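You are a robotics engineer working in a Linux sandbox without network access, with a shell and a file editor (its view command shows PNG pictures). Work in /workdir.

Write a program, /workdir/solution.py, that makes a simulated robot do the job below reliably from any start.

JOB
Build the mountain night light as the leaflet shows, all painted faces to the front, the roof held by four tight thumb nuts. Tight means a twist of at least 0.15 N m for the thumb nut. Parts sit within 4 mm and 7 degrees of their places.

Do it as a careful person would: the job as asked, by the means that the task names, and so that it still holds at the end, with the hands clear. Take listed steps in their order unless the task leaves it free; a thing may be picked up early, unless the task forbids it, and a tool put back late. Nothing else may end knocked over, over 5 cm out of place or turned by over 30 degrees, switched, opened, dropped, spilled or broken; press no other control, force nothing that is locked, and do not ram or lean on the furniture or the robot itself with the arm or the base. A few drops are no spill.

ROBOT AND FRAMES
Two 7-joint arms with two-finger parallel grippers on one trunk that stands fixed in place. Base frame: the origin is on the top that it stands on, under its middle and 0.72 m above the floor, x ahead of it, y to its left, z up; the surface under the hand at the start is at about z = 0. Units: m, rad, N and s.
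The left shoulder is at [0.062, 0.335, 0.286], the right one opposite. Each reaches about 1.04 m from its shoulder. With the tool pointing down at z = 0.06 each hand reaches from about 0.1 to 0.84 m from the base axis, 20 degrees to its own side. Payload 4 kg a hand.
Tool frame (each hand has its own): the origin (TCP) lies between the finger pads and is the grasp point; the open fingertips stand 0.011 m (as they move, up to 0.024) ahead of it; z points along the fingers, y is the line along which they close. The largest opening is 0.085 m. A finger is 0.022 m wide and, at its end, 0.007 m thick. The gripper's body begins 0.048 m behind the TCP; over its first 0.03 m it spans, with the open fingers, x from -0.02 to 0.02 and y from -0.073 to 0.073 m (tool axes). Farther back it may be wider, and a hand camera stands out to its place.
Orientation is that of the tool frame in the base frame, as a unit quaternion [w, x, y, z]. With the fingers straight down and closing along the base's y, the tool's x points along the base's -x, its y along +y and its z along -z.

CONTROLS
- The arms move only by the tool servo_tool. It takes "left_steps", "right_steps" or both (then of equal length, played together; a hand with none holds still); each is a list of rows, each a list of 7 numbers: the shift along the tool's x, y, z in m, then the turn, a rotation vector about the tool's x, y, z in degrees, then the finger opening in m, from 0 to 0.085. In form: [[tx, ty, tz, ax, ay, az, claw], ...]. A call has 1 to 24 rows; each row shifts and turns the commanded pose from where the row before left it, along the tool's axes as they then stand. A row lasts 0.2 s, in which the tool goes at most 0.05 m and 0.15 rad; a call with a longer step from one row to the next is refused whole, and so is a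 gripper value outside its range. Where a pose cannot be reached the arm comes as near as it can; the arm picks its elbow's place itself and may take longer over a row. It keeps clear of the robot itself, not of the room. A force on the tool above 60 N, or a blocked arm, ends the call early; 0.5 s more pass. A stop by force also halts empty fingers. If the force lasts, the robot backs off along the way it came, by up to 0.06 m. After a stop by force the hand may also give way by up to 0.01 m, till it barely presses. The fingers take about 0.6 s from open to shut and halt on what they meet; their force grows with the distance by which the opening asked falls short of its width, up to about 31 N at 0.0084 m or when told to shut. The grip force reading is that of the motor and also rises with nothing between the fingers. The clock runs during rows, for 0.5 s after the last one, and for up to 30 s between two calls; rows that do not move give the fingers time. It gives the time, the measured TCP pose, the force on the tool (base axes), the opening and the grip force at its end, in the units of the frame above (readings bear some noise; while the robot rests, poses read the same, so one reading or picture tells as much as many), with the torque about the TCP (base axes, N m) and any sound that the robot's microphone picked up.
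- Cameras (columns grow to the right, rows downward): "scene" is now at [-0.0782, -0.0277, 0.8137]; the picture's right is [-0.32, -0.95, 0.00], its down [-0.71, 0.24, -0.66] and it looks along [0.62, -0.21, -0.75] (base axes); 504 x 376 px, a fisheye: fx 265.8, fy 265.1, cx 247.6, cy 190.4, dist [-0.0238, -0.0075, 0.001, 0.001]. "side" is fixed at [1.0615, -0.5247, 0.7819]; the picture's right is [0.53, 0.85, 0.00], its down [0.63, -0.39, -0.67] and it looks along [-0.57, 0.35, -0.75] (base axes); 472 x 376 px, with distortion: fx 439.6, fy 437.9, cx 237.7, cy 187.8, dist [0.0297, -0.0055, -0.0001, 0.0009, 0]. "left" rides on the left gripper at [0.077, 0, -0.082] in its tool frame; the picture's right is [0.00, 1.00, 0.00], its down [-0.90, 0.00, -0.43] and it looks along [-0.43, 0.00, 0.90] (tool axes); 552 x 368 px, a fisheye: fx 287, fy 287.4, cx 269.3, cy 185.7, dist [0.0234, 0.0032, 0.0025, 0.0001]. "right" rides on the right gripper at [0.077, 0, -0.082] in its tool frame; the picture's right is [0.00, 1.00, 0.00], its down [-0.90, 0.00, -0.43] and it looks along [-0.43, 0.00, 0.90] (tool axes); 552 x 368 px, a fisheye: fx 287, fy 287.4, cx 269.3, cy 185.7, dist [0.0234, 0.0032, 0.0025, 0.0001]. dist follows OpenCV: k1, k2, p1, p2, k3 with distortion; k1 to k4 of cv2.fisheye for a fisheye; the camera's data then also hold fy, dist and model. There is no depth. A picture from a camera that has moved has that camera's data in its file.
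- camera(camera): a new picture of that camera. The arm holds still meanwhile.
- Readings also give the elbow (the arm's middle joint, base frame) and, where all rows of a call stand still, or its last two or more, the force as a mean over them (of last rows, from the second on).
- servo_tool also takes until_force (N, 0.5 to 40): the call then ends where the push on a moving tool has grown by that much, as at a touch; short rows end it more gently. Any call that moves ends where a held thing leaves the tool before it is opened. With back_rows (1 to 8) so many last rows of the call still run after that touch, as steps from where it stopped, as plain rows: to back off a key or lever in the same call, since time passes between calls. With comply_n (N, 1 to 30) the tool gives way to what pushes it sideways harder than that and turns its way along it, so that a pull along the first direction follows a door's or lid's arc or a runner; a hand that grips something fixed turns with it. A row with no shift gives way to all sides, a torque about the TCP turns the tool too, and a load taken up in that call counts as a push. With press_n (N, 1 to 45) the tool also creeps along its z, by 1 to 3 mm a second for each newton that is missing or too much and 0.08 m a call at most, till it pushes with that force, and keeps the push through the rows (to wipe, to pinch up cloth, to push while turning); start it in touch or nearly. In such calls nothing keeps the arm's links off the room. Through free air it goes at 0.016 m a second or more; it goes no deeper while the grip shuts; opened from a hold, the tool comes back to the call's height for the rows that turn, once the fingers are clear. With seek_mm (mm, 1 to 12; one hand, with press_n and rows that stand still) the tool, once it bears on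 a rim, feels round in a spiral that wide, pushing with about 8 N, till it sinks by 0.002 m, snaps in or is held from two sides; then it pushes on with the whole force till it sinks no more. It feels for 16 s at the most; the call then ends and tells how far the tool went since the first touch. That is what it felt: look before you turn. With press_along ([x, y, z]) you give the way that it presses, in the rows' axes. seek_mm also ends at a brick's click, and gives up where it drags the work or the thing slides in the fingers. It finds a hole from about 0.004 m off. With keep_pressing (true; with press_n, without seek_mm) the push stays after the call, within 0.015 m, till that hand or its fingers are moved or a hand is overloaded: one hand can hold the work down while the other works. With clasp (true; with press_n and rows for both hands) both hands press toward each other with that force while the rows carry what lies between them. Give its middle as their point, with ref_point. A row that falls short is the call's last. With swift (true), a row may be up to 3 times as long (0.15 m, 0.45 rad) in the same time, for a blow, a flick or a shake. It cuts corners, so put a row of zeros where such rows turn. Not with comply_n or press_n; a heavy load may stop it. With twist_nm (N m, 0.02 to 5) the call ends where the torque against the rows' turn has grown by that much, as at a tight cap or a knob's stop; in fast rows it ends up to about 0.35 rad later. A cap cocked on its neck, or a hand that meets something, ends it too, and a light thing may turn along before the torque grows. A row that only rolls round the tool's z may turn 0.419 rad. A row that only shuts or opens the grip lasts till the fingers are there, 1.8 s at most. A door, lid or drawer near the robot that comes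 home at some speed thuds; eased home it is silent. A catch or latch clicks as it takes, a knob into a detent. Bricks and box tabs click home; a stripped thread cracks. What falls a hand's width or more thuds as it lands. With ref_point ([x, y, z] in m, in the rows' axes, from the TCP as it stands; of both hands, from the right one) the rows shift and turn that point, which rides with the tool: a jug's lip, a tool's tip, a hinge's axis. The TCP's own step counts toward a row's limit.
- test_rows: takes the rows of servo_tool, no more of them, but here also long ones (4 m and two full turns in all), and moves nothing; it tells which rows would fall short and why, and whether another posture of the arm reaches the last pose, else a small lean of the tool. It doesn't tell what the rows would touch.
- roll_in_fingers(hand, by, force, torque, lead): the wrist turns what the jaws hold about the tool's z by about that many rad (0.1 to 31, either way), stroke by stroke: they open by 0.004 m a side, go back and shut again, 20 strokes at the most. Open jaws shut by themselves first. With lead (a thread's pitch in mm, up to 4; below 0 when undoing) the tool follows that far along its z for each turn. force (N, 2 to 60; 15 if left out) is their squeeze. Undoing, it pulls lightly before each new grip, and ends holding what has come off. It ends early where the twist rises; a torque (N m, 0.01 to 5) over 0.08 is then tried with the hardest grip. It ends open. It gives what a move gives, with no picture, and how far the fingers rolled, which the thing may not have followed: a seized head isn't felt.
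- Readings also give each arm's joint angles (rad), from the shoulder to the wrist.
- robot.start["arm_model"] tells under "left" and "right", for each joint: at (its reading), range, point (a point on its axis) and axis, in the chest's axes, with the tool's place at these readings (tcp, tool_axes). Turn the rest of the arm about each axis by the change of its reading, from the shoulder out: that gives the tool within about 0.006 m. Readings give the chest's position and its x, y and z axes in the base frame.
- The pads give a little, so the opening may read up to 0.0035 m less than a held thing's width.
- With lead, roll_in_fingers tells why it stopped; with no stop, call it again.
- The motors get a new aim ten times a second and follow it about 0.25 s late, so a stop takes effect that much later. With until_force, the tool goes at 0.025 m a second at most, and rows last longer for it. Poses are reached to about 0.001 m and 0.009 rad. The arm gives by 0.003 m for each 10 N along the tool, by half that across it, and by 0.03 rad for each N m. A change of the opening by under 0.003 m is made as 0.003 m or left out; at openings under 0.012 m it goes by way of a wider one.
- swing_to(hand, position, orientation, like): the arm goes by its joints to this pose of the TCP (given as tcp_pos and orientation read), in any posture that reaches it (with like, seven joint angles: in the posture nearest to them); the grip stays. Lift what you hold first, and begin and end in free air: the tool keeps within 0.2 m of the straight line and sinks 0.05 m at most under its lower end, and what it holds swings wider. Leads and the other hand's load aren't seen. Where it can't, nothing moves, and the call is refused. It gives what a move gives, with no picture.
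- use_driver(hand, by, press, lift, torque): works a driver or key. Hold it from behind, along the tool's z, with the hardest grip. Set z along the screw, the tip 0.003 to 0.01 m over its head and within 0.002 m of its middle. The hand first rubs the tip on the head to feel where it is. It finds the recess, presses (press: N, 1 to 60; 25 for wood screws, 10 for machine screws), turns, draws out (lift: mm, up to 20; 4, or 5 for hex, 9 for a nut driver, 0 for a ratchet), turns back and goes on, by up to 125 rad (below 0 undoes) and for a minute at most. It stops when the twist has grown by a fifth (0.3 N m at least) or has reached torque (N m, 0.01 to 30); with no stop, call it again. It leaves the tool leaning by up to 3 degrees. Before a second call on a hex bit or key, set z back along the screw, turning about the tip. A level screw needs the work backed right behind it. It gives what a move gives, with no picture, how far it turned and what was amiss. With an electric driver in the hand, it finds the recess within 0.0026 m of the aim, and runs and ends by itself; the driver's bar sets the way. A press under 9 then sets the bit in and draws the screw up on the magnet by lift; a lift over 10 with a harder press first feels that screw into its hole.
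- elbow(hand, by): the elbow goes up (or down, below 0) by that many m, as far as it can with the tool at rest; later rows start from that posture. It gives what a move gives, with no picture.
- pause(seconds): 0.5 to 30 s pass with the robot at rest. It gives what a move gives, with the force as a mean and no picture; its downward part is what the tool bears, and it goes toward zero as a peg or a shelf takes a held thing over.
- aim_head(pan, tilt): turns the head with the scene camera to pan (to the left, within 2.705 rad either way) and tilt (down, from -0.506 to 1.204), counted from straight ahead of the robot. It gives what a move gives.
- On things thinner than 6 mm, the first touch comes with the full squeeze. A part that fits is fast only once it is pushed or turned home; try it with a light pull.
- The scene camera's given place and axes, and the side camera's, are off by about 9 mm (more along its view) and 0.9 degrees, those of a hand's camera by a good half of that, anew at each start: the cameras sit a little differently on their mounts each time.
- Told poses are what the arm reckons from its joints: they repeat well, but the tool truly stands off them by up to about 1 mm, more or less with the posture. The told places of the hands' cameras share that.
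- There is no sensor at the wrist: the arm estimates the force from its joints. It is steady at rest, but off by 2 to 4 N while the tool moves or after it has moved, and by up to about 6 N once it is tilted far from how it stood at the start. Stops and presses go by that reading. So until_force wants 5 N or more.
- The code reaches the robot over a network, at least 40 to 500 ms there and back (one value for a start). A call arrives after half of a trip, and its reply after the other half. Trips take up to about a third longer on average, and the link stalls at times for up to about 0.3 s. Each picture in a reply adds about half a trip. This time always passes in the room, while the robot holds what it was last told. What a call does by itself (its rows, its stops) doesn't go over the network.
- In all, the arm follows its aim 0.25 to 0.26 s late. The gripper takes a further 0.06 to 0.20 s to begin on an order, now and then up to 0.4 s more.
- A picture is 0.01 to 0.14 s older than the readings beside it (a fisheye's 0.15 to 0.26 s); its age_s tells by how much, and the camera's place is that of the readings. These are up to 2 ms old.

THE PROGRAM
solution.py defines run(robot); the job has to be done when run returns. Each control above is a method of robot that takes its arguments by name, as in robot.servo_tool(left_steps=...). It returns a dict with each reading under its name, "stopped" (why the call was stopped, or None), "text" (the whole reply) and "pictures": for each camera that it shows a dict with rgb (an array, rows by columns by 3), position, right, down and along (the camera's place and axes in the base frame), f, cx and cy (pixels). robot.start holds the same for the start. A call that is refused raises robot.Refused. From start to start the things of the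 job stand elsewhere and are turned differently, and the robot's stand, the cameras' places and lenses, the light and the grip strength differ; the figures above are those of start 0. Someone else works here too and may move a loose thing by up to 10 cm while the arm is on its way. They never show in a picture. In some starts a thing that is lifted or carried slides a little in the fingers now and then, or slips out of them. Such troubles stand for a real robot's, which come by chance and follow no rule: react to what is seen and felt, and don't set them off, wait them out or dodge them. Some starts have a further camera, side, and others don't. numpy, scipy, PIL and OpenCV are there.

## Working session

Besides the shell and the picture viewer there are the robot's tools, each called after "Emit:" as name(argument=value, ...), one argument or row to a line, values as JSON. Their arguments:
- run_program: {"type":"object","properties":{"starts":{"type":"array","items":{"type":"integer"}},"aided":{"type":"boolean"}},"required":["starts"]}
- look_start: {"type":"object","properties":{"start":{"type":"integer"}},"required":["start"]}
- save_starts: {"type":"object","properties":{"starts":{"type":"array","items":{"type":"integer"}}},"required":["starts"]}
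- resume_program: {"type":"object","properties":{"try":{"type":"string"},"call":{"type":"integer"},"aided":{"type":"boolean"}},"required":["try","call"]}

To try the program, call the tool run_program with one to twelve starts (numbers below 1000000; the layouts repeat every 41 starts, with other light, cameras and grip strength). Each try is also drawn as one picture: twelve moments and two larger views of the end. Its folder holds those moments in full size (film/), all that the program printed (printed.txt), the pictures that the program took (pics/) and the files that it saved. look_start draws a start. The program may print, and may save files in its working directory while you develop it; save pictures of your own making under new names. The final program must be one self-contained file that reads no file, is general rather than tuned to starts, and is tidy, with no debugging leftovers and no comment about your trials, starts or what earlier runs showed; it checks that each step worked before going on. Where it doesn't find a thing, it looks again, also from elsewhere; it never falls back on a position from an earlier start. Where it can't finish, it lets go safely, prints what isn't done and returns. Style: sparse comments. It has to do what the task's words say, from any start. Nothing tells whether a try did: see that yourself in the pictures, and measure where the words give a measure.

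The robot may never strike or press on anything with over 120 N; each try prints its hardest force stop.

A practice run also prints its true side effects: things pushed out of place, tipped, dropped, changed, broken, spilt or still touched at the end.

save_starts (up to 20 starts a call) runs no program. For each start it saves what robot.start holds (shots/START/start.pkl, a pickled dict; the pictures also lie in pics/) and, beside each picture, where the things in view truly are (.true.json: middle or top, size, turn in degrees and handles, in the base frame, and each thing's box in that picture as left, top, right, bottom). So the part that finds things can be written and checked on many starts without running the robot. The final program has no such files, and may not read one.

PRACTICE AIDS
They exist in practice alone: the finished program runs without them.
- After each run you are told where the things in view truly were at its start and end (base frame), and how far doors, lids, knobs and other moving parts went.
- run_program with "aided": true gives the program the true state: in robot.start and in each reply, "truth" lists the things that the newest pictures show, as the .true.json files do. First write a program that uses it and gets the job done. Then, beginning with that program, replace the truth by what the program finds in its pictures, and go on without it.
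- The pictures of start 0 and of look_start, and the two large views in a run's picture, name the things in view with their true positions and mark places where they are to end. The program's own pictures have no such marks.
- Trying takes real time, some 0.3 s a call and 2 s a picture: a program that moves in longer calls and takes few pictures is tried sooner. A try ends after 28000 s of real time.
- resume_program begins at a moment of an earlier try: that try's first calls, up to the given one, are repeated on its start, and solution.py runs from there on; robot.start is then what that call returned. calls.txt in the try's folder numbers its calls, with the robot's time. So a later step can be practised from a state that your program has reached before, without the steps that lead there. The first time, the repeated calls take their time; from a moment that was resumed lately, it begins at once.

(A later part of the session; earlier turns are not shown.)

```bash
cd /workdir && cat src/10_core.py src/25_stray.py
```

```text
"""Builds the mountain night light in the leaflet's order."""
from contextlib import suppress
from copy import copy
from functools import cache
from itertools import permutations, product

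import cv2
import numpy as np
from scipy.ndimage import map_coordinates, maximum_filter
from scipy.optimize import least_squares
from scipy.spatial import KDTree
from scipy.spatial.distance import cdist
from scipy.spatial.transform import Rotation

MM = 0.001


class Trouble(Exception):
    """A step did not work."""


class Missing(Trouble):
    """Something was not found."""


class Pose:
    def __init__(self, p=(0, 0, 0), R=None):
        self.p = np.array(p, float)
        self.R = np.eye(3) if R is None else np.array(R, float)

    def __mul__(self, other):
        return Pose(self.p + self.R @ other.p, self.R @ other.R)

    def __call__(self, points):
        return np.asarray(points, float) @ self.R.T + self.p

    def inv(self):
        return Pose(-self.R.T @ self.p, self.R.T)

    def raised(self, millimetres):
        return Pose(self.p + [0, 0, millimetres * MM], self.R)

    def at_height(self, z):
        return Pose([self.p[0], self.p[1], z], self.R)

    @property
    def yaw(self):
        return float(np.degrees(np.arctan2(self.R[1, 0], self.R[0, 0])))


def rotvec(R):
    return Rotation.from_matrix(R).as_rotvec()


def place(x=0.0, y=0.0, z=0.0, yaw=0.0, pitch=0.0, roll=0.0):
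    """A pose from millimetres and degrees."""
    R = Rotation.from_euler("ZYX", [yaw, pitch, roll], degrees=True).as_matrix()
    return Pose(np.array([x, y, z]) * MM, R)


def nudge(v):
    """A small motion: three shifts in millimetres and a rotation vector in degrees."""
    return Pose(np.array(v[:3]) * MM, Rotation.from_rotvec(v[3:], degrees=True).as_matrix())


def apart(a, b):
    """The distance in millimetres and the angle in degrees between two poses."""
    return np.linalg.norm(a.p - b.p) / MM, np.degrees(np.linalg.norm(rotvec(a.R.T @ b.R)))


def wrap(angle, period=360.0):
    return (angle + period / 2) % period - period / 2


DOWN = place(roll=180)
TIP = 24.3
WRIST = np.array([0, 0, -0.3095])
NEAREST, FARTHEST = 0.26, 0.72
UPPER_ARM, FOREARM = 0.42, 0.315
TRAVEL = 200.0
LEANS = (0, 4, -4, 8, -8, 12, -12, 16, 20)
LENS = Pose([0.077, 0, -0.082], np.array([[0, 1, 0], [-0.9026, 0, -0.4304], [-0.4304, 0, 0.9026]]).T)
SIGHT = Pose(LENS.p).inv()


def tip_at(opening):
    """How far the fingertips stand ahead of the TCP."""
    return 11.0 + 57.15 * (np.sqrt(1 - ((opening / 2 - 5.7) / 57.15) ** 2) - 0.762)


class Arm:
    """One arm. Rows are relative to the commanded pose, so that pose is tracked as `aim`.

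    While it carries a `part`, `holding` is the jaws' width and `hold` is the tool's pose on the part.
    """

    def __init__(self, robot, side):
        self.robot, self.side = robot, side
        model = robot.start["arm_model"][side]
        self.shoulder = np.add(robot.start["chest position"], model["point"][1])
        self.sense = np.sign(np.dot(model["axis"][6], model["tool_axes"][2]))
        self.rest = place(380, 560 * np.sign(self.shoulder[1]), 400, 80 * np.sign(self.shoulder[1])) * DOWN
        self.read(robot.start)
        self.aim, self.claw = self.pose, 0.085
        self.mount = self.holding = self.part = self.hold = None

    def read(self, reply):
        get = lambda name: reply[f"{self.side}_{name}"]
        w, x, y, z = get("orientation")
        self.pose = Pose(get("tcp_pos"), Rotation.from_quat([x, y, z, w]).as_matrix())
        self.force = np.array(get("wrist_force"))
        self.twist, self.squeeze = get("torque")[2], get("grasp_force")
        self.joints = np.array(get("joint angles"))
        self.reversed = self.joints[1] < 0 and abs(self.joints[0]) > 1.0
        self.width = get("gripper_width") / MM
        self.reply = reply
        return reply

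    def heed(self, shift=0.5, turn=0.2):
        """Draws the aim toward the measured pose, which scatters round the commanded one."""
        off = Rotation.from_rotvec(turn * rotvec(self.aim.R.T @ self.pose.R))
        self.aim = Pose(self.aim.p + shift * (self.pose.p - self.aim.p), self.aim.R @ off.as_matrix())

    def strain(self, pose):
        """By how many millimetres a pose lies outside the arm's easy reach."""
        span = np.linalg.norm(pose(WRIST) - self.shoulder)
        return max(NEAREST - span, span - FARTHEST, 0.0) / MM

    def within_reach(self, pose, easy=False):
        """The nearest pose of the same height in reach; an easy one also keeps the elbow ahead of the shoulder."""
        way = pose(WRIST) - self.shoulder
        out = np.clip(np.linalg.norm(way), NEAREST, FARTHEST) ** 2 - way[2] ** 2
        if easy:
            out = max(out, (FOREARM + 0.06) ** 2 - (way[2] - UPPER_ARM) ** 2)
        stretch = np.sqrt(out) / np.hypot(*way[:2]) - 1
        return Pose(pose.p + way * [stretch, stretch, 0], pose.R)

    def turn_to(self, goal):
        """The turn about the vertical to a goal, the way round that the wrist allows, and the wrist's angle there."""
        here, there = (np.degrees(np.arctan2(*(pose(WRIST) - self.shoulder)[1::-1])) for pose in (self.aim, goal))
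        turn = wrap(goal.yaw - self.aim.yaw)
        joint = np.degrees(self.joints[6]) - self.sense * (turn - wrap(there - here))
        return turn + self.sense * (joint - wrap(joint)), wrap(joint)

    def slack(self, spot):
        """The heading over a spot at which the wrist is in the middle of its range."""
        return self.sense * self.turn_to(spot * DOWN)[1]

    def rows_to(self, goal, step=40.0, turn=8.0):
        start = self.aim
        spin = rotvec(start.R.T @ goal.R)
        distance, angle = apart(start, goal)
        n = max(1, int(np.ceil(max(distance / step, angle / turn) - 1e-6)))
        rows = []
        for i in range(n):
            R = start.R @ Rotation.from_rotvec(spin * i / n).as_matrix()
            rows.append([*(R.T @ (goal.p - start.p) / n), *np.degrees(spin / n), self.claw])
        self.aim = goal
        return rows

    def rows_round(self, angle, sink=0.0, step=12.0):
        """Rows that roll the tool clockwise about its own axis while it sinks by some millimetres."""
        n = max(1, round(abs(angle) / step))
        self.aim = self.aim * place(z=sink, yaw=angle)
        return [[0, 0, sink * MM / n, 0, 0, angle / n, self.claw]] * n

    def rows_still(self, opening, count=1):
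        self.claw = opening * MM
        return [[0, 0, 0, 0, 0, 0, self.claw]] * count

    def send(self, rows, **options):
        """Plays rows and tells whether the touch or twist that was asked for ended them."""
        stopped = ""
        for i in range(0, len(rows), 24):
            steps = [[float(v) for v in row] for row in rows[i:i + 24]]
            reply = self.read(self.robot.servo_tool(**{f"{self.side}_steps": steps}, **options))
            stopped = reply["stopped"]
            if stopped:
                self.heed(1.0, 0.0 if "as was asked" in stopped else 1.0)
                break
        if self.holding and self.width < self.holding - 2.5:
            self.holding = None
            raise Trouble("it slipped out of the fingers")
        if stopped and "asked" not in stopped:
            raise Trouble(stopped)
        if "out of reach" in self.reply["text"] and max(apart(self.aim, self.pose)) > 2.5:
            self.heed(1.0, 1.0)
            raise Trouble("a pose is out of reach")
        return bool(stopped)

    def move(self, *goals, step=40.0, turn=8.0):
        self.send([row for goal in goals for row in self.rows_to(goal, step, turn)])
        self.heed()

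    def feel(self, goal, force, step=1.0):
        """Goes toward a pose and tells whether the tool met something."""
        return self.send(self.rows_to(goal, step), until_force=force)

    def ease_off(self, spot, force, roll=0.0):
        """Ends a press on a spot, for which the commanded pose has sunk by up to a millimetre a newton."""
        clear = Pose(spot.p, self.aim.R).at_height(self.aim.p[2]).raised(force + 4)
        self.send(self.rows_to(clear, step=7) + self.rows_round(roll))
        self.aim = self.aim.at_height(self.pose.p[2])
        self.heed()

    def travel(self, goal, height=TRAVEL):
        """Rises to `height` millimetres, crosses over to a pose and comes down to it."""
        start = self.within_reach(self.aim.at_height(max(height * MM, self.aim.p[2])))
        end = self.within_reach(goal.at_height(max(height * MM, goal.p[2])))
        turn = self.turn_to(end)[0]
        lean = rotvec((place(yaw=turn).R @ start.R).T @ end.R)
        way = [Pose(start.p + (end.p - start.p) * s,
                    place(yaw=turn * s).R @ start.R @ Rotation.from_rotvec(lean * s).as_matrix())
               for s in np.linspace(0, 1, 2 + int(abs(turn) / 90))]
        way = [self.aim, *way, goal]
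        self.move(*[b for a, b in zip(way, way[1:]) if max(apart(a, b)) > 0.01] or [goal])

    def raise_elbow(self):
        with suppress(self.robot.Refused):
            self.read(self.robot.elbow(hand=self.side, by=0.2))

    def park(self):
        """Goes out of the way, and turns the shoulder back if it has come to face the rear."""
        self.travel(self.rest, 400)
        if self.reversed:
            like = wrap(self.joints * [1, -1, 1, 1, 1, 1, 1] + [np.pi, 0, np.pi, 0, 0, 0, 0], 2 * np.pi)
            quaternion = np.roll(Rotation.from_matrix(self.rest.R).as_quat(), 1)
            with suppress(self.robot.Refused):
                self.read(self.robot.swing_to(hand=self.side, position=self.rest.p.tolist(),
                                              orientation=quaternion.tolist(), like=like.tolist()))
        self.heed(1.0, 1.0)

    def jaws(self, opening):
        self.holding = None
        self.send(self.rows_still(opening, 3))

    def grasp(self, width, doubt=1.5):
        self.jaws(0)
        log("  gripped", show(self.aim.inv() * self.pose), self.width, self.squeeze, self.force)
        if self.width < 2 or abs(self.width - width) > doubt:
            self.jaws(min(max(self.width + 4, width + 10), 85))
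            raise Trouble("the fingers did not close on it")
        self.holding = self.width
        self.heed()

    def look(self):
        self.read(self.robot.pause(seconds=0.5))
        self.heed(0.5, 0.3)
        picture = self.robot.camera(camera=self.side)["pictures"][self.side]
        shot = Shot(picture, self.mount or Pose(), self.pose, self.width)
        if self.holding:
            shot.blockers.append(Box(self.pose * self.hold.inv(), *self.part.box))
        return shot

    def look_at(self, spot, height, leans=LEANS):
        """A picture from `height` millimetres over a spot, with the hand heading as the spot does."""
        poses = [spot * place(z=height, pitch=-lean) * DOWN * SIGHT for lean in leans]
        pose = min((pose.at_height(max(pose.p[2], TRAVEL * MM)) for pose in poses), key=self.strain)
        self.travel(self.within_reach(pose, easy=True))
        return self.look()

    def look_closely(self, point):
        """Pictures of a place from all sides."""
        spot = place(*point[:2] / MM, 25, np.degrees(np.arctan2(*(point - self.shoulder)[1::-1])))
        middle, shots = self.slack(spot), []
        for yaw in (-140, -70, 0, 70, 140):
            poses = [spot * place(pitch=lean) * place(yaw=middle + yaw) * place(130, 0, 270) * DOWN * SIGHT
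                     for lean in (0, 6, -6, 12, -12, 18, 24)]
            poses = [pose.at_height(max(pose.p[2], TRAVEL * MM)) for pose in poses]
            pose = min(poses, key=lambda pose: round(apart(pose, self.within_reach(pose, easy=True))[0]))
            self.travel(self.within_reach(pose, easy=True))
            self.raise_elbow()
            shots.append(self.look())
        return shots


FACE = place(roll=90)
RARE = 0.1


def slopes(picture):
    return np.array([cv2.Sobel(picture, cv2.CV_32F, 1, 0), cv2.Sobel(picture, cv2.CV_32F, 0, 1)]) / 8


def likeness(rgb, tint):
    """How alike some colours are to a tint, which is the log of green over red and of blue over green."""
    off = np.diff(np.log(rgb + 10), axis=-1) - tint
    return np.exp(-0.5 * (off ** 2).sum(-1) / (0.08 + 0.2 * np.hypot(*tint)) ** 2)


class Relief:
    """The heights round a place, in millimetres, for each square millimetre."""

    def __init__(self, centre, radius):
        self.corner, self.size = centre[:2] / MM - radius, 2 * radius
        self.cells = np.dstack(np.meshgrid(*[np.arange(self.size) + 0.5] * 2)) + self.corner
        self.heights = np.zeros((self.size, self.size), np.float32)

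    def index(self, points):
        i = (points[..., :2] / MM - self.corner).astype(int).clip(0, self.size - 1)
        return i[..., 1], i[..., 0]

    def add_floor(self, shots, tint, height):
        points = np.dstack([self.cells, np.full_like(self.heights, height)]) * MM
        votes = sum(likeness(shot.colours(points), tint) > 0.5 for shot in shots)
        self.heights = np.maximum(self.heights, height * cv2.medianBlur(np.float32(votes >= 2), 5))

    def add_box(self, box):
        local = (self.cells * MM - box.pose.p[:2]) @ box.pose.R[:2, :2]
        inside = ((local > box.low[:2]) & (local < box.high[:2])).all(-1)
        self.heights[inside] = np.maximum(self.heights[inside], (box.pose.p[2] + box.high[2]) / MM)

    def add_points(self, points):
        np.maximum.at(self.heights, self.index(points), points[:, 2] / MM)

    def widened(self, millimetres):
        wider = copy(self)
        disc = cv2.getStructuringElement(cv2.MORPH_ELLIPSE, (2 * millimetres + 1,) * 2)
        wider.heights = cv2.dilate(self.heights, disc)
        return wider

    def under(self, points):
        """How far some points stand over it."""
        return points[..., 2] / MM - self.heights[self.index(points)]


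def edge_cloud(shots, centre, radius):
    """Points on the edges round a place, at the heights at which the shots agree best."""
    area = Relief(centre, radius)
    coarse = area.cells[2::5, 2::5]
    pictures = [cv2.GaussianBlur(shot.rgb @ np.float32(OPPONENTS).T, (0, 0), 0.6) for shot in shots]
    best, crest = np.zeros_like(area.heights), np.zeros(area.heights.shape, bool)
    for z in np.arange(-6.0, 165.0):
        points = np.dstack([coarse, np.full(coarse.shape[:2], z)]) * MM
        signs = total = 0
        for shot, picture in zip(shots, pictures):
            uv = cv2.resize(np.float32(shot.project(points)), best.shape)
            slope = np.dstack(slopes(cv2.remap(picture, uv, None, cv2.INTER_LINEAR, borderMode=cv2.BORDER_REPLICATE)))
            total = total + slope
            signs = signs + slope / np.sqrt(np.einsum("ijk,ijk->ij", slope, slope) + 36)[..., None]
        accord, strength = (np.sqrt(np.einsum("ijk,ijk->ij", v, v)) / len(shots) for v in (signs, total))
        support = cv2.GaussianBlur(accord ** 4, (0, 0), 1.5)
        better = support > best
        best[better], area.heights[better] = support[better], z
        crest[better] = ((accord > 0.7) & (strength > 0.8 * cv2.dilate(strength, None)))[better]
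    points = np.c_[area.cells[crest], area.heights[crest]] * MM
    return points[KDTree(points).query_ball_point(points, 4 * MM, return_length=True) >= 7]


def frames(x, y):
    z = unit(np.cross(x, y))
    return np.stack([unit(x), np.cross(z, unit(x)), z], -1)


def surface(boxes, spacing):
    grids = [np.meshgrid(*[np.linspace(a, b, int((b - a) / spacing) + 2) for a, b in zip(*box)]) for box in boxes]
    faces = [np.stack(grid, -1).take([0, -1], axis).reshape(-1, 3) for grid in grids for axis in range(3)]
    return np.unique(np.vstack(faces), axis=0) * MM


class Search:
    """Seeks a part's flat outline, in any attitude, in several shots. Poses are arrays of places and axes.

    The `rims` of other things are left out, and so is what lies behind their `walls`.
    """

    def __init__(self, shots, part, relief, rims, walls):
        self.shots, self.part, self.relief, self.props = shots, part, relief, relief.widened(3)
        self.points, self.along, self.inward = (np.concatenate([getattr(edges, name) for edges in part.outline])
                                                for name in ("points", "along", "up"))
        self.tints = np.array([[likeness(shot.rgb, tint) for tint in part.tints] for shot in shots])
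        self.tints *= 1 + (self.tints.mean((0, 2, 3), keepdims=True) < RARE)
        self.tensors, self.depths, self.random = [], [], np.random.default_rng(0)
        for shot in shots:
            tensor = np.dstack(doubled(*slopes(shot.rgb @ np.float32(OPPONENTS).T)).sum(-1))
            keep, depth = np.ones((2, *tensor.shape[:2]), np.float32)
            keep[shot.pixels(shot.project(rims))] = 0
            np.minimum.at(depth, shot.pixels(shot.project(walls)), np.linalg.norm(walls - shot.eye.p, axis=1))
            self.tensors.append(tensor * cv2.erode(keep, None, iterations=2)[..., None])
            self.depths.append(cv2.erode(depth, None) + 8 * MM)

    def standing(self, seat):
        """The score and the pose of a sheet that stands, or leans a little, with its tab hidden in a seat."""
        poses = [seat * place(0, 0, -TAB / 2, roll=lean) * place(z=TAB / 2) * FACE for lean in np.arange(-9, 9.1, 0.5)]
        some = np.flatnonzero(self.points[:, 1] >= 0)
        score = self.looks(np.array([pose.p for pose in poses]), np.array([pose.R for pose in poses]), 1.1, some)
        return score.max(), poses[score.argmax()] * FACE.inv()

    def looks(self, p, R, blur, some):
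        """How well the pictures show some points of the outline."""
        world, along, inward = (v[some] @ R.transpose(0, 2, 1) for v in (self.points, self.along, self.inward))
        total = weight = 0
        for shot, tensor, depth, tints in zip(self.shots, self.tensors, self.depths, self.tints):
            field = cv2.GaussianBlur(tensor, (0, 0), blur)
            size = np.linalg.norm(field, axis=-1)
            field /= (0.5 * size + 0.5 * cv2.dilate(size, None) + 30)[..., None]
            facing = (unit(shot.eye.p - p) * R[:, :, 2]).sum(1, keepdims=True)
            near = world + (p + R[:, :, 2] * np.sign(facing) * self.part.rim / 2 * MM)[:, None]
            uv, ahead, inside = (shot.project(near + shift * MM) for shift in (0, along, 3 * inward))
            length = np.linalg.norm(ahead - uv, axis=-1) + 1e-9
            edge = np.maximum(-(doubled(*(ahead - uv).T).T * field[shot.pixels(uv)]).sum(-1), 0) / length
            tint = tints[(((facing > 0) & (self.points[some, 1] >= 0)).astype(int), *shot.pixels(inside))]
            clear = np.minimum(abs(facing) / 0.3, 1)
            seen = np.linalg.norm(near - shot.eye.p, axis=-1) < depth[shot.pixels(uv)]
            total = total + clear * seen * edge * (0.3 + 0.7 * tint)
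            weight = weight + clear * (0.3 + 0.7 * seen) * length + 0.05
        return total.sum(1) / weight.sum(1)

    def undersides(self, p, R, some):
        return self.points[some] @ R.transpose(0, 2, 1) + (p - abs(R[:, 2]) * [0, 0, self.part.width / 2 * MM])[:, None]

    def scores(self, p, R, blur, count):
        """Poses count for less the deeper they are sunk in other things and the farther they would topple."""
        some = np.linspace(0, len(self.points), count, endpoint=False).astype(int)
        world = self.undersides(p, R, some)
        sides = (world - world.mean(1, keepdims=True)) @ circle(ANY, 0, 0, 0, 1, count=12).up.T > -2 * MM
        drop = np.where(sides, self.props.under(world)[..., None], np.inf).min(1).max(1)
        sunk = np.clip(-self.relief.under(world) / 3 - 0.3, 0, 2).mean(1)
        return self.looks(p, R, blur, some) * (1 - sunk) / (1 + np.maximum(drop - 3 * blur, 0) / 20)

    def tumbles(self, origin, count):
        """Poses in which the part may come to rest after a short fall: on its foot, on an edge or on a face."""
        random = self.random
        angles = np.c_[random.normal(origin.yaw, 10, count), random.choice([0, 90, 90, 180], count),
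                       random.uniform(0, 360, count) * random.integers(2, size=count)]
        R = Rotation.from_euler("ZXZ", angles, degrees=True).as_matrix()
        p = origin(random.normal(0, [20 * MM, 25 * MM, 0], (count, 3))) - R @ self.points.mean(0)
        p[:, 2] -= self.relief.under(self.undersides(p, R, slice(None, None, 3))).min(1) * MM
        return p, R

    def guesses(self, cloud, odds, count):
        """Poses that lay some edge of the outline along some edge of the cloud."""
        random = self.random
        first, second = random.choice(len(cloud), (2, count), p=odds / odds.sum())
        on = random.integers(len(self.points), size=count)
        signs = random.choice([-1, 1], (2, count, 1))
        ways = np.array([np.linalg.svd(cloud[near] - cloud[near].mean(0))[2][0]
                         for near in KDTree(cloud).query_ball_point(cloud, 7 * MM)])[first]
        planes = unit(np.array([cloud[second] - cloud[first], np.cross(ways, [0, 0, 1]), 0 * ways + [0, 0, 1], 0 * ways]))
        across = np.choose(random.integers(4, size=(count, 1)), planes) + random.normal(0, 0.05, (count, 3))
        own = frames(self.along[on], np.cross([0, 0, 1], self.along[on]))
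        R = frames(ways * signs[0], across * signs[1]) @ own.transpose(0, 2, 1)
        upper = self.points[on] + np.sign(R[:, 2]) * [0, 0, self.part.rim / 2 * MM]
        return cloud[first] - np.einsum("nij,nj->ni", R, upper), R

    def best(self, p, R):
        """Breeds better poses from the best of some guesses; gives the winner's score and pose."""
        order = np.argsort(-np.concatenate([self.scores(p[n:n + 5000], R[n:n + 5000], 2.2, 30)
                                            for n in range(0, len(p), 5000)]))
        middle, radius = self.points.mean(0), self.points.std(0).max()
        for keep, stride, blur in ((400, 2.5, 2.2), (300, 2, 2.2), (200, 1.5, 1.6), (150, 1.5, 1.6), (100, 1, 1.1),
                                   (60, 1, 1.1), (40, 0.7, 0.8), (20, 0.5, 0.8), (12, 0.4, 0.8), (8, 0.3, 0.8)):
            brood = min(10000 // keep, 200)
            p, R = (np.repeat(v[order[:keep]], brood, 0) for v in (p, R))
            noise = self.random.normal(0, stride * MM, (len(p), 6)) * (np.arange(len(p)) % brood > 0)[:, None]
            turned = Rotation.from_rotvec(noise[:, 3:] / radius).as_matrix() @ R
            p, R = p + noise[:, :3] + (R - turned) @ middle, turned
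            score = self.scores(p, R, blur, 50).reshape(-1, brood)
            order = (score.argmax(1) + brood * np.arange(len(score)))[np.argsort(-score.max(1))]
        return score.max(), Pose(p[order[0]], R[order[0]]) * FACE.inv()
```

```bash
cd /workdir && cat src/30_kit.py src/35_scene.py
```

```text
# The kit, in millimetres. Each thing's frame has x along its length, y to the back and z up.
MAT_TOP, RACK_TOP, BASE_TOP = 8.0, 20.0, 34.0
TAB, SHEET = 12.0, 4.0
PILLAR_TOP, ROOF_TOP, ROD_TOP, NUT_TOP = 100.0, 105.0, 116.0, 119.0
RODS = [(-78, 58), (78, 58), (-78, -58), (78, -58)]
SLOTS = {"title plate": (0, -60, 50, 3.6), "pine": (-42, -39, 11, 3.6), "tent": (0, -39, 16, 3.6),
         "cabin": (40, -39, 20, 3.6), "forest": (0, -18, 62, 3.6), "hill": (0, 2, 74, 3.6),
         "mountain": (0, 22, 86, 3.6), "light bar": (0, 40.5, 90.5, 15.4), "sky": (0, 59, 98, 3.6),
         "left screen": (-78, 0, 3.6, 56), "right screen": (78, 0, 3.6, 56)}
WOOD, WHITE, MAT, LED = (-0.15, -0.3), (0.0, 0.0), (0.1, 0.03), (-0.15, -0.7)


def bar_model(y=0.0, z=0.0):
    lights = [circle(BLUE, x, y, z, 6, dark=True, count=10) for x in (-34, -17, 0, 17, 34)]
    return [rectangle(BLUE, 0, y, z, 89.5, 15, margin=2.5), *lights]


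def base_model(filled=()):
    slots = [rectangle(LIGHT, x, y, 0, a, b, dark=True) for name, (x, y, a, b) in SLOTS.items() if name not in filled]
    bar = bar_model(SLOTS["light bar"][1], 14.1) if "light bar" in filled else []
    return [*slots, *bar, rectangle(WARM, 0, 0, 0, 180, 140, spacing=3.0, margin=4.0)]


def roof_model(z=0.0):
    return [rectangle(WARM, 0, 0, z, 180, 140, spacing=3.0, margin=4.0),
            rectangle(LIGHT, 0, 0, z + 22, 70, 14, margin=3.0)]


def grip(x=0.0, z=0.0, lean=0.0, yaw=0.0):
    """The tool's pose on a part, with the fingertips at x, z. A positive lean raises the camera."""
    return place(x, 0, z, yaw, -lean) * DOWN * place(z=-TIP)


def grips(x, z, leans=LEANS, yaws=(0, 180)):
    return [grip(x, z, lean, yaw) for yaw in yaws for lean in leans]


def side_grips(spans, depth, sides=(0, 180)):
    """Grips for a part that lies, with their widths. A span is its middle's x and z, its width and its slant."""
    return [(place(x, 0, z, side) * FACE * place(0, 0, depth / 2 - abs(lean) / 7, slant + turn, lean)
             * place(z=-tip_at(width)), width)
            for (x, z, width, slant), side, turn, lean in product(spans, sides, (0, 180), (0, 16, -16, 30, -30))]


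class Thing:
    """Something that is found by the edges on its top. It looks the same after a turn of `symmetry` degrees."""

    def __init__(self, name, size, model, symmetry=180, floor=MAT_TOP, height=0.0):
        length, depth, self.hang = size
        self.name, self.model, self.symmetry, self.top, self.height = name, model, symmetry, floor + self.hang, height
        self.box = (-length / 2, -depth / 2, -self.hang), (length / 2, depth / 2, height)
        self.pose, self.spots, self.load = None, [], {}

    def blockers(self, pose):
        return [Box(pose * seat, *part.box) for seat, part in self.load.values()]


class Part(Thing):
    """Something that is carried by one of its `holds`, on which the jaws read `width`.

    Once it has fallen over, it is found by its `outline` and its `tints` and taken by one of its `pinches`.
    """

    def __init__(self, name, size, model, width, holds, outline=(), tints=(WOOD, WOOD), pinches=(), **more):
        super().__init__(name, size, model, **more)
        self.width, self.holds, self.outline, self.tints, self.pinches = width, holds, outline, tints, list(pinches)
        self.rim = width if self.symmetry else 0.0


class Sheet(Part):
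    """A part with a tab. Its frame lies in the middle of its shoulder."""

    def __init__(self, name, rack, stall, paint, skyline, holds, spans, windows=()):
        x, y, length, width = SLOTS[name]
        self.rack, self.stall, self.slot = rack, place(*stall), place(x, y, yaw=0 if length > width else 90)
        (half, height), tab = np.max(skyline, 0), max(length, width) / 2
        foot = [(half, 0), (tab, 0), (tab, -11.2), (-tab, -11.2), (-tab, 0), (-half, 0)]
        outline = [lines(ANY, corners + corners[:1]) for corners in (skyline + foot, *windows)]
        pinches = side_grips(spans, SHEET)
        for point, inward in zip(outline[0].points[3::7] / MM, outline[0].up[3::7]):
            lean = np.degrees(np.arctan2(inward[0], -inward[1]))
            pinches += [(grip(*(point + 11 * inward)[:2], lean + more) * place(yaw=turn), SHEET)
                        for more in (0, 30, -30) for turn in (0, 180)]
        super().__init__(name, (2 * half, 2 * SHEET, TAB), (), SHEET, holds, outline, (WOOD, paint), pinches,
                         height=height)
        rack.load[name] = self.stall, self


class Kit:
    def __init__(self):
        holes = [circle(WARM, x, y, 0, 7.2, dark=True, count=12) for x, y in RODS]
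        self.base = Thing("base", (180, 140, 26), base_model(), 360)
        self.racks = panels, figures = (
            Thing("panel rack", (130.5, 256, 12), [rectangle(WARM, 0, 0, 0, 130.5, 256, spacing=3.0, margin=3.0)]),
            Thing("figure rack", (164, 28, 12), [rectangle(WARM, 0, 0, 0, 164, 28, margin=2.0)]))
        self.bar = Part(
            "light bar", (90, 15, 26), bar_model(), 15, grips(8, -9, (8, 12), (0,)) + [grip(-8, -9, 8, 180)],
            [rectangle(ANY, 0, -13, 0, 90, 26)], (WHITE, WHITE),
            side_grips([(x, -13, 26, 0) for x in (-30, 30, -38, 38)], 6))
        self.pillar = Part(
            "pillar", (16, 16, 100), [circle(LIGHT, 0, 0, 0, 7.0, dark=True, count=16), circle(WARM, 0, 0, 0, 16)],
            16, grips(0, -18, yaws=(0,)), [rectangle(ANY, 0, -50, 0, 17, 100)],
            pinches=side_grips([(0, z, 16, 90) for z in (-60, -72, -85, -45)], 12, range(0, 360, 20)), symmetry=0)
        self.roof = Part("roof", (180, 140, 5), roof_model() + holes, 14, grips(0, 5, yaws=(0,)),
                         floor=RACK_TOP, height=22)
        self.nut = Part(
            "nut", (24, 24, 14), [circle(WARM, 0, 0, 0, 6.8, dark=True, count=16), circle(WARM, 0, 0, 0, 22.4, count=32)],
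            22.7, [grip(0, abs(lean) / 8 - 11.5, lean, yaw) for lean in LEANS for yaw in (0, 30, -30, 60, -60, 90, -90)],
            symmetry=0)
        screen = (WOOD, [(-45, 98), (45, 98)], grips(0, 72),
                  [(x, z, 10.5, 90) for x in (-13, 13, -39.5, 39.5) for z in (45, 32)],
                  [[(x - 8, 16), (x + 8, 16), (x + 8, 75), (x - 8, 75)] for x in (-26, 0, 26)])
        self.sheets = [
            Sheet("title plate", panels, (0, -113), WHITE, [(-50, 16), (50, 16)],
                  [grip(side * x, z, lean, yaw) for side, yaw in ((1, 0), (-1, 180))
                   for x, z, lean in ((18, 5.5, 13), (26, 6, 16), (32, 6, 18), (38, 6.5, 22))],
                  [(-13, 2, 27.5, 0), (13, 2, 27.5, 0), (-39, 8, 16, 0), (39, 8, 16, 0)]),
            Sheet("pine", figures, (-60, 0), (0.33, -0.72), [(-9, 10), (0, 42), (9, 10)],
                  grips(0, 18, (-4, 4, -6, 6)), [(0, -1, 18, 90), (0, -13, 11, 90)]),
            Sheet("tent", figures, (-2, 0), (-0.42, -0.56), [(-14, 4), (0, 30), (14, 4)],
                  grips(0, 14, (4, -4)), [(0, -3, 28, 90), (0, -13, 16, 90)]),
            Sheet("cabin", figures, (58, 0), (-0.9, -0.22), [(-12, 19), (0, 31), (12, 19)],
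                  grips(0, 16, (6, -6, 8, -8)), [(0, -1, 24, 90), (0, -13, 20, 90)]),
            Sheet("forest", panels, (0, -76), (0.3, -0.27),
                  [(-64, 16), (-62, 16), (-51, 46), (-41, 16), (-31, 38), (-23, 16), (41, 16), (50, 42), (59, 16),
                   (64, 16)],
                  grips(-21, 6, (0, 4, -4)) + [grip(-22 - lean / 5, 7 + lean / 10, lean, 180) for lean in range(8, 25, 4)],
                  [(18, 2, 27.5, 0), (26, 2, 27.5, 0)]),
            Sheet("hill", panels, (0, -39), (0.45, -0.05), [(-64, 24), (-42, 38), (-16, 30), (30, 56), (64, 30)],
                  grips(15, 30), [(-19, 11.5, 46, 0), (-50, 19, 38, 0)]),
            Sheet("mountain", panels, (0, -2), (-0.2, 0.5), [(-64, 45), (-26, 80), (4, 53), (25, 63), (64, 35)],
                  grips(-24, 58), [(8, 24, 71, 0), (25, 26, 74, 0)]),
            Sheet("sky", panels, (0, 35), (0.15, 0.07), [(-64, 98), (64, 98)], grips(0, 72), []),
            Sheet("left screen", panels, (0, 74), *screen),
            Sheet("right screen", panels, (0, 113), *screen)]
        self.loose = [*self.racks, self.bar, self.pillar, self.roof, self.nut]


PALM = (((-20, -44, -80), (20, 44, -14)), ((-14, -67, -95), (14, 67, -45)), ((-38, -40, -250), (38, 40, -90)),
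        ((37, -19, -135), (97, 19, -80)), ((-56, -25, -135), (-37, 25, -80)))
FINGER = [lines(LIGHT, [(-7, 34), (-7, 5), (7, 5), (7, 34)], 7.0, 1.0),
          lines(ANY, [(-10.8, 34), (-10.8, 2), (-8, -1), (8, -1), (10.8, 2), (10.8, 34)], 5.0, 1.0),
          circle(LIGHT, 0, 23, 13, 2.8, dark=True, count=10)]


def hand(opening):
    """The hand as boxes in the tool's frame."""
    boxes, tip = list(PALM), tip_at(opening)
    for side in (1, -1):
        for breadth, thickness, back in ((11, 6.5, 0), (11, 13, 7), (14, 31, 37)):
            low, high = sorted((side * opening / 2, side * (opening / 2 + thickness)))
            boxes.append(((-breadth, low, tip - 60), (breadth, high, tip - back)))
    return boxes


@cache
def hand_points(opening):
    return surface(hand(opening), 7)


def gap(pose, points, boxes=PALM):
    """The distances in millimetres from some points to the nearest of some boxes."""
    points = pose.inv()(points) / MM
    return np.min([np.linalg.norm(points - np.clip(points, low, high), axis=1) for low, high in boxes], 0)


def post(x, y, top, radius):
    """Points on an upright cylinder."""
    return np.array([(x + radius * np.cos(a), y + radius * np.sin(a), z)
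                     for a in np.arange(8) * np.pi / 4 for z in np.arange(top, 20, -8.0)]) * MM


class Scene(Kit):
    """Where the kit's things are, as the camera of the arm at work sees them."""

    def __init__(self, robot):
        super().__init__()
        self.arm, self.idle = Arm(robot, "right"), Arm(robot, "left")
        self.posts = np.vstack([post(*rod, ROD_TOP, 3) for rod in RODS])

    def find_base(self):
        for x, y, yaw in ((480, -100, 0), (420, -250, 0), (420, 20, 30), (340, -100, 0), (600, -120, 0)):
            spot = place(x, y, BASE_TOP, yaw)
            shot = self.arm.look_at(spot, 400, (15, 20, 25))
            for _, guess in candidates([shot], self.base.model, spot, 220, np.arange(0, 360, 3.0)):
                fit = Fit([shot], self.base.model, guess, (4, 4, 6, 1, 1, 3))
                if fit.share > 0.7 and fit.expected.sum() > 400:
                    self.base.pose = place(*fit.pose.p[:2] / MM, BASE_TOP, fit.pose.yaw)
                    return
        raise Trouble("the base is not in sight")

    def place_camera(self):
        middle = self.base.pose.yaw + self.arm.slack(self.base.pose)
        shots, guesses = [], []
        for yaw, lean, swing, height in ((0, 0, -14, 290), (-90, 10, -10, 250), (-45, -12, -30, 250),
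                                         (45, 20, 10, 250), (90, 10, -10, 250)):
            spot = place(*self.base.pose.p / MM, middle + yaw)
            shot = self.arm.look_at(spot * place(-height * np.tan(np.radians(swing))), height, (lean,))
            for _, guess in candidates([shot], self.base.model, self.base.pose, 130, np.arange(-45, 46, 3.0), 1):
                fit = Fit([shot], self.base.model, guess, (4, 4, 6, 1, 1, 3))
                if fit.share > 0.6:
                    shots.append(shot)
                    guesses.append(fit.pose)
        if len(shots) < 4:
            raise Trouble("the base was seen too seldom to place the camera")
        mount, pose, error = calibrate(shots, self.base.model, guesses, BASE_TOP)
        log("calibrated", self.arm.side, len(shots), error, show(mount), show(pose))
        if error > 0.25:
            raise Trouble("the pictures of the base disagree")
        self.arm.mount, self.base.pose = mount, pose

    def look_round(self, turn):
        """Pictures of the whole mat, from other places at each turn."""
        x, y = ((0, -20), (-40, -120), (40, 60))[turn]
        return [self.arm.look_at(self.base.pose * place(along + x, y), 330, (15, 20, 25))
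                for along in (-210, -30, 130, 270)]

    def search(self, thing, shots, levels=(0.0,)):
        """Notes the places where some pictures seem to show a thing, the likeliest first."""
        yaws = np.arange(-thing.symmetry / 2, thing.symmetry / 2, 3.0) if thing.symmetry else [0.0]
        thing.spots = []
        for level in levels:
            around, found = self.base.pose.at_height((thing.top + level) * MM), []
            for _, guess in candidates(shots, thing.model, around, 450, yaws, 3 if thing.symmetry else 10):
                fit = Fit(shots, thing.model, guess, (3, 3, 0, 0, 0, 3 * bool(thing.symmetry)), thing.blockers(guess))
                x, y, _ = (self.base.pose.inv() * fit.pose).p / MM
                log("  search", thing.name, _, show(self.base.pose.inv() * fit.pose), fit.share, fit.good, fit.expected)
                if fit.shows(0.55) and (abs(x) > 95 or abs(y) > 75):
                    alike = not thing.symmetry and fit.share > 0.87
                    found.append(((-1, np.hypot(x, y)) if alike else (-fit.share, 0), fit.pose))
            thing.spots += [pose for _, pose in sorted(found, key=lambda entry: entry[0])]

    def refit(self, thing, shot, share=0.6):
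        """Corrects a thing's pose by a picture and tells whether the thing is there."""
        blockers = thing.blockers(thing.pose)
        fit = Fit([shot], thing.model, thing.pose, (2, 2, 0.3, 0, 0, 1.0 * bool(thing.symmetry)), blockers)
        log("  refit", thing.name, show(thing.pose.inv() * fit.pose)[:4], fit.share, fit.expected.sum())
        if fit.share < share or fit.expected.sum() < 30:
            return False
        shift, turn = apart(thing.pose, fit.pose)
        if thing is self.base and shift < 1.0 and turn < 0.5:
            fit = Fit([shot], thing.model, thing.pose, (0.12, 0.12, 0.1, 0, 0, 0.03), blockers, (2.5, 1.8))
        thing.pose = fit.pose.at_height(thing.pose.p[2])
        return bool(thing.symmetry) or fit.shows(share)

    def locate(self, thing, over=Pose(), height=270, turns=3):
        """Finds a thing with a look from straight above, and looks round for it if it is not where expected."""
        for turn in range(turns + 1):
            while thing.pose or thing.spots:
                thing.pose = thing.pose or thing.spots.pop(0)
                if self.refit(thing, self.arm.look_at(thing.pose * over, height)):
                    return
                thing.pose = None
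            if turn < turns:
                self.search(thing, self.look_round(turn), (0, -8, 12, -12) if turn else (0,))
        raise Missing(f"the {thing.name} is not in sight")

    def find_base_again(self):
        base = self.base
        shot = self.arm.look_at(base.pose * place(30, 30), 420)
        guesses = [pose for _, pose in candidates([shot], base.model, base.pose, 130, np.arange(-45, 46, 3.0), 5)]
        fit = max((Fit([shot], base.model, guess, (3, 3, 0, 0, 0, 2), base.blockers(guess))
                   for guess in (base.pose, *guesses)), key=lambda fit: fit.good.sum() * fit.shows(0.6))
        log("  again", show(base.pose.inv() * fit.pose), fit.share, fit.good, fit.expected)
        if not fit.shows(0.6):
            raise Missing("the base is not in sight")
        base.pose = fit.pose

    def watch_base(self, look):
        """Corrects the base's pose by the picture that `look` takes of it, wherever it now stands."""
        if not self.refit(self.base, look()):
            self.find_base_again()
            if not self.refit(self.base, look(), 0.5):
                raise Trouble("the base is not clearly seen")

    def survey(self, part, shots, centre):
        """A search for one part among all else that is known to stand round a place."""
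        relief, rims, walls = Relief(centre, 300), [], [self.base.pose(self.posts)]
        relief.add_floor(shots, MAT, MAT_TOP)
        relief.add_points(walls[0])
        for thing in (self.base, *self.loose):
            low, (x, y, _) = thing.box
            for pose in [*filter(None, [thing.pose]), *thing.spots][:1 if thing.symmetry else 4]:
                relief.add_box(Box(pose, low, (x, y, 0)))
                if thing.symmetry:
                    rims += [pose(rectangle(ANY, 0, 0, z, 2 * x, 2 * y, margin=0).points) for z in (0, -thing.hang)]
                for seat, other in thing.load.values():
                    if other is not part or part is self.pillar:
                        relief.add_box(Box(pose * seat, *other.box))
                        walls.append((pose * seat)(surface([other.box], 2)))
        return Search(shots, part, relief, np.vstack(rims), np.vstack(walls))

    def find_fallen(self, search, centre):
        """The score and the pose of a part that lies anyhow near a place, and the edges that are left unexplained."""
        part, shots, props = search.part, search.shots, search.props
        cloud = edge_cloud(shots, centre, 150)
        cloud = cloud[props.under(cloud) > 1.8]
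        guesses = [search.tumbles(Pose(centre, self.base.pose.R), 30000)]
        if len(cloud) > 10:
            guesses.append(search.guesses(cloud, np.exp(-np.hypot(*(cloud - centre).T[:2]) / 0.04), 40000))
        score, pose = search.best(*map(np.concatenate, zip(*guesses)))
        if part is self.bar:
            lights = np.array([edges.points.mean(0) for edges in part.model[1:]])
            pose = max((pose, pose * place(z=-part.hang) * DOWN), key=lambda pose: -0.1 * pose.R[2, 2]
                       + np.mean([likeness(shot.colours(pose(lights)), LED) for shot in shots]))
        log("  fallen", score, show(self.base.pose.inv() * pose), len(cloud))
        return score, pose, cloud[(gap(pose, cloud, [part.box]) > 5) & (props.under(cloud) > 5)]
```

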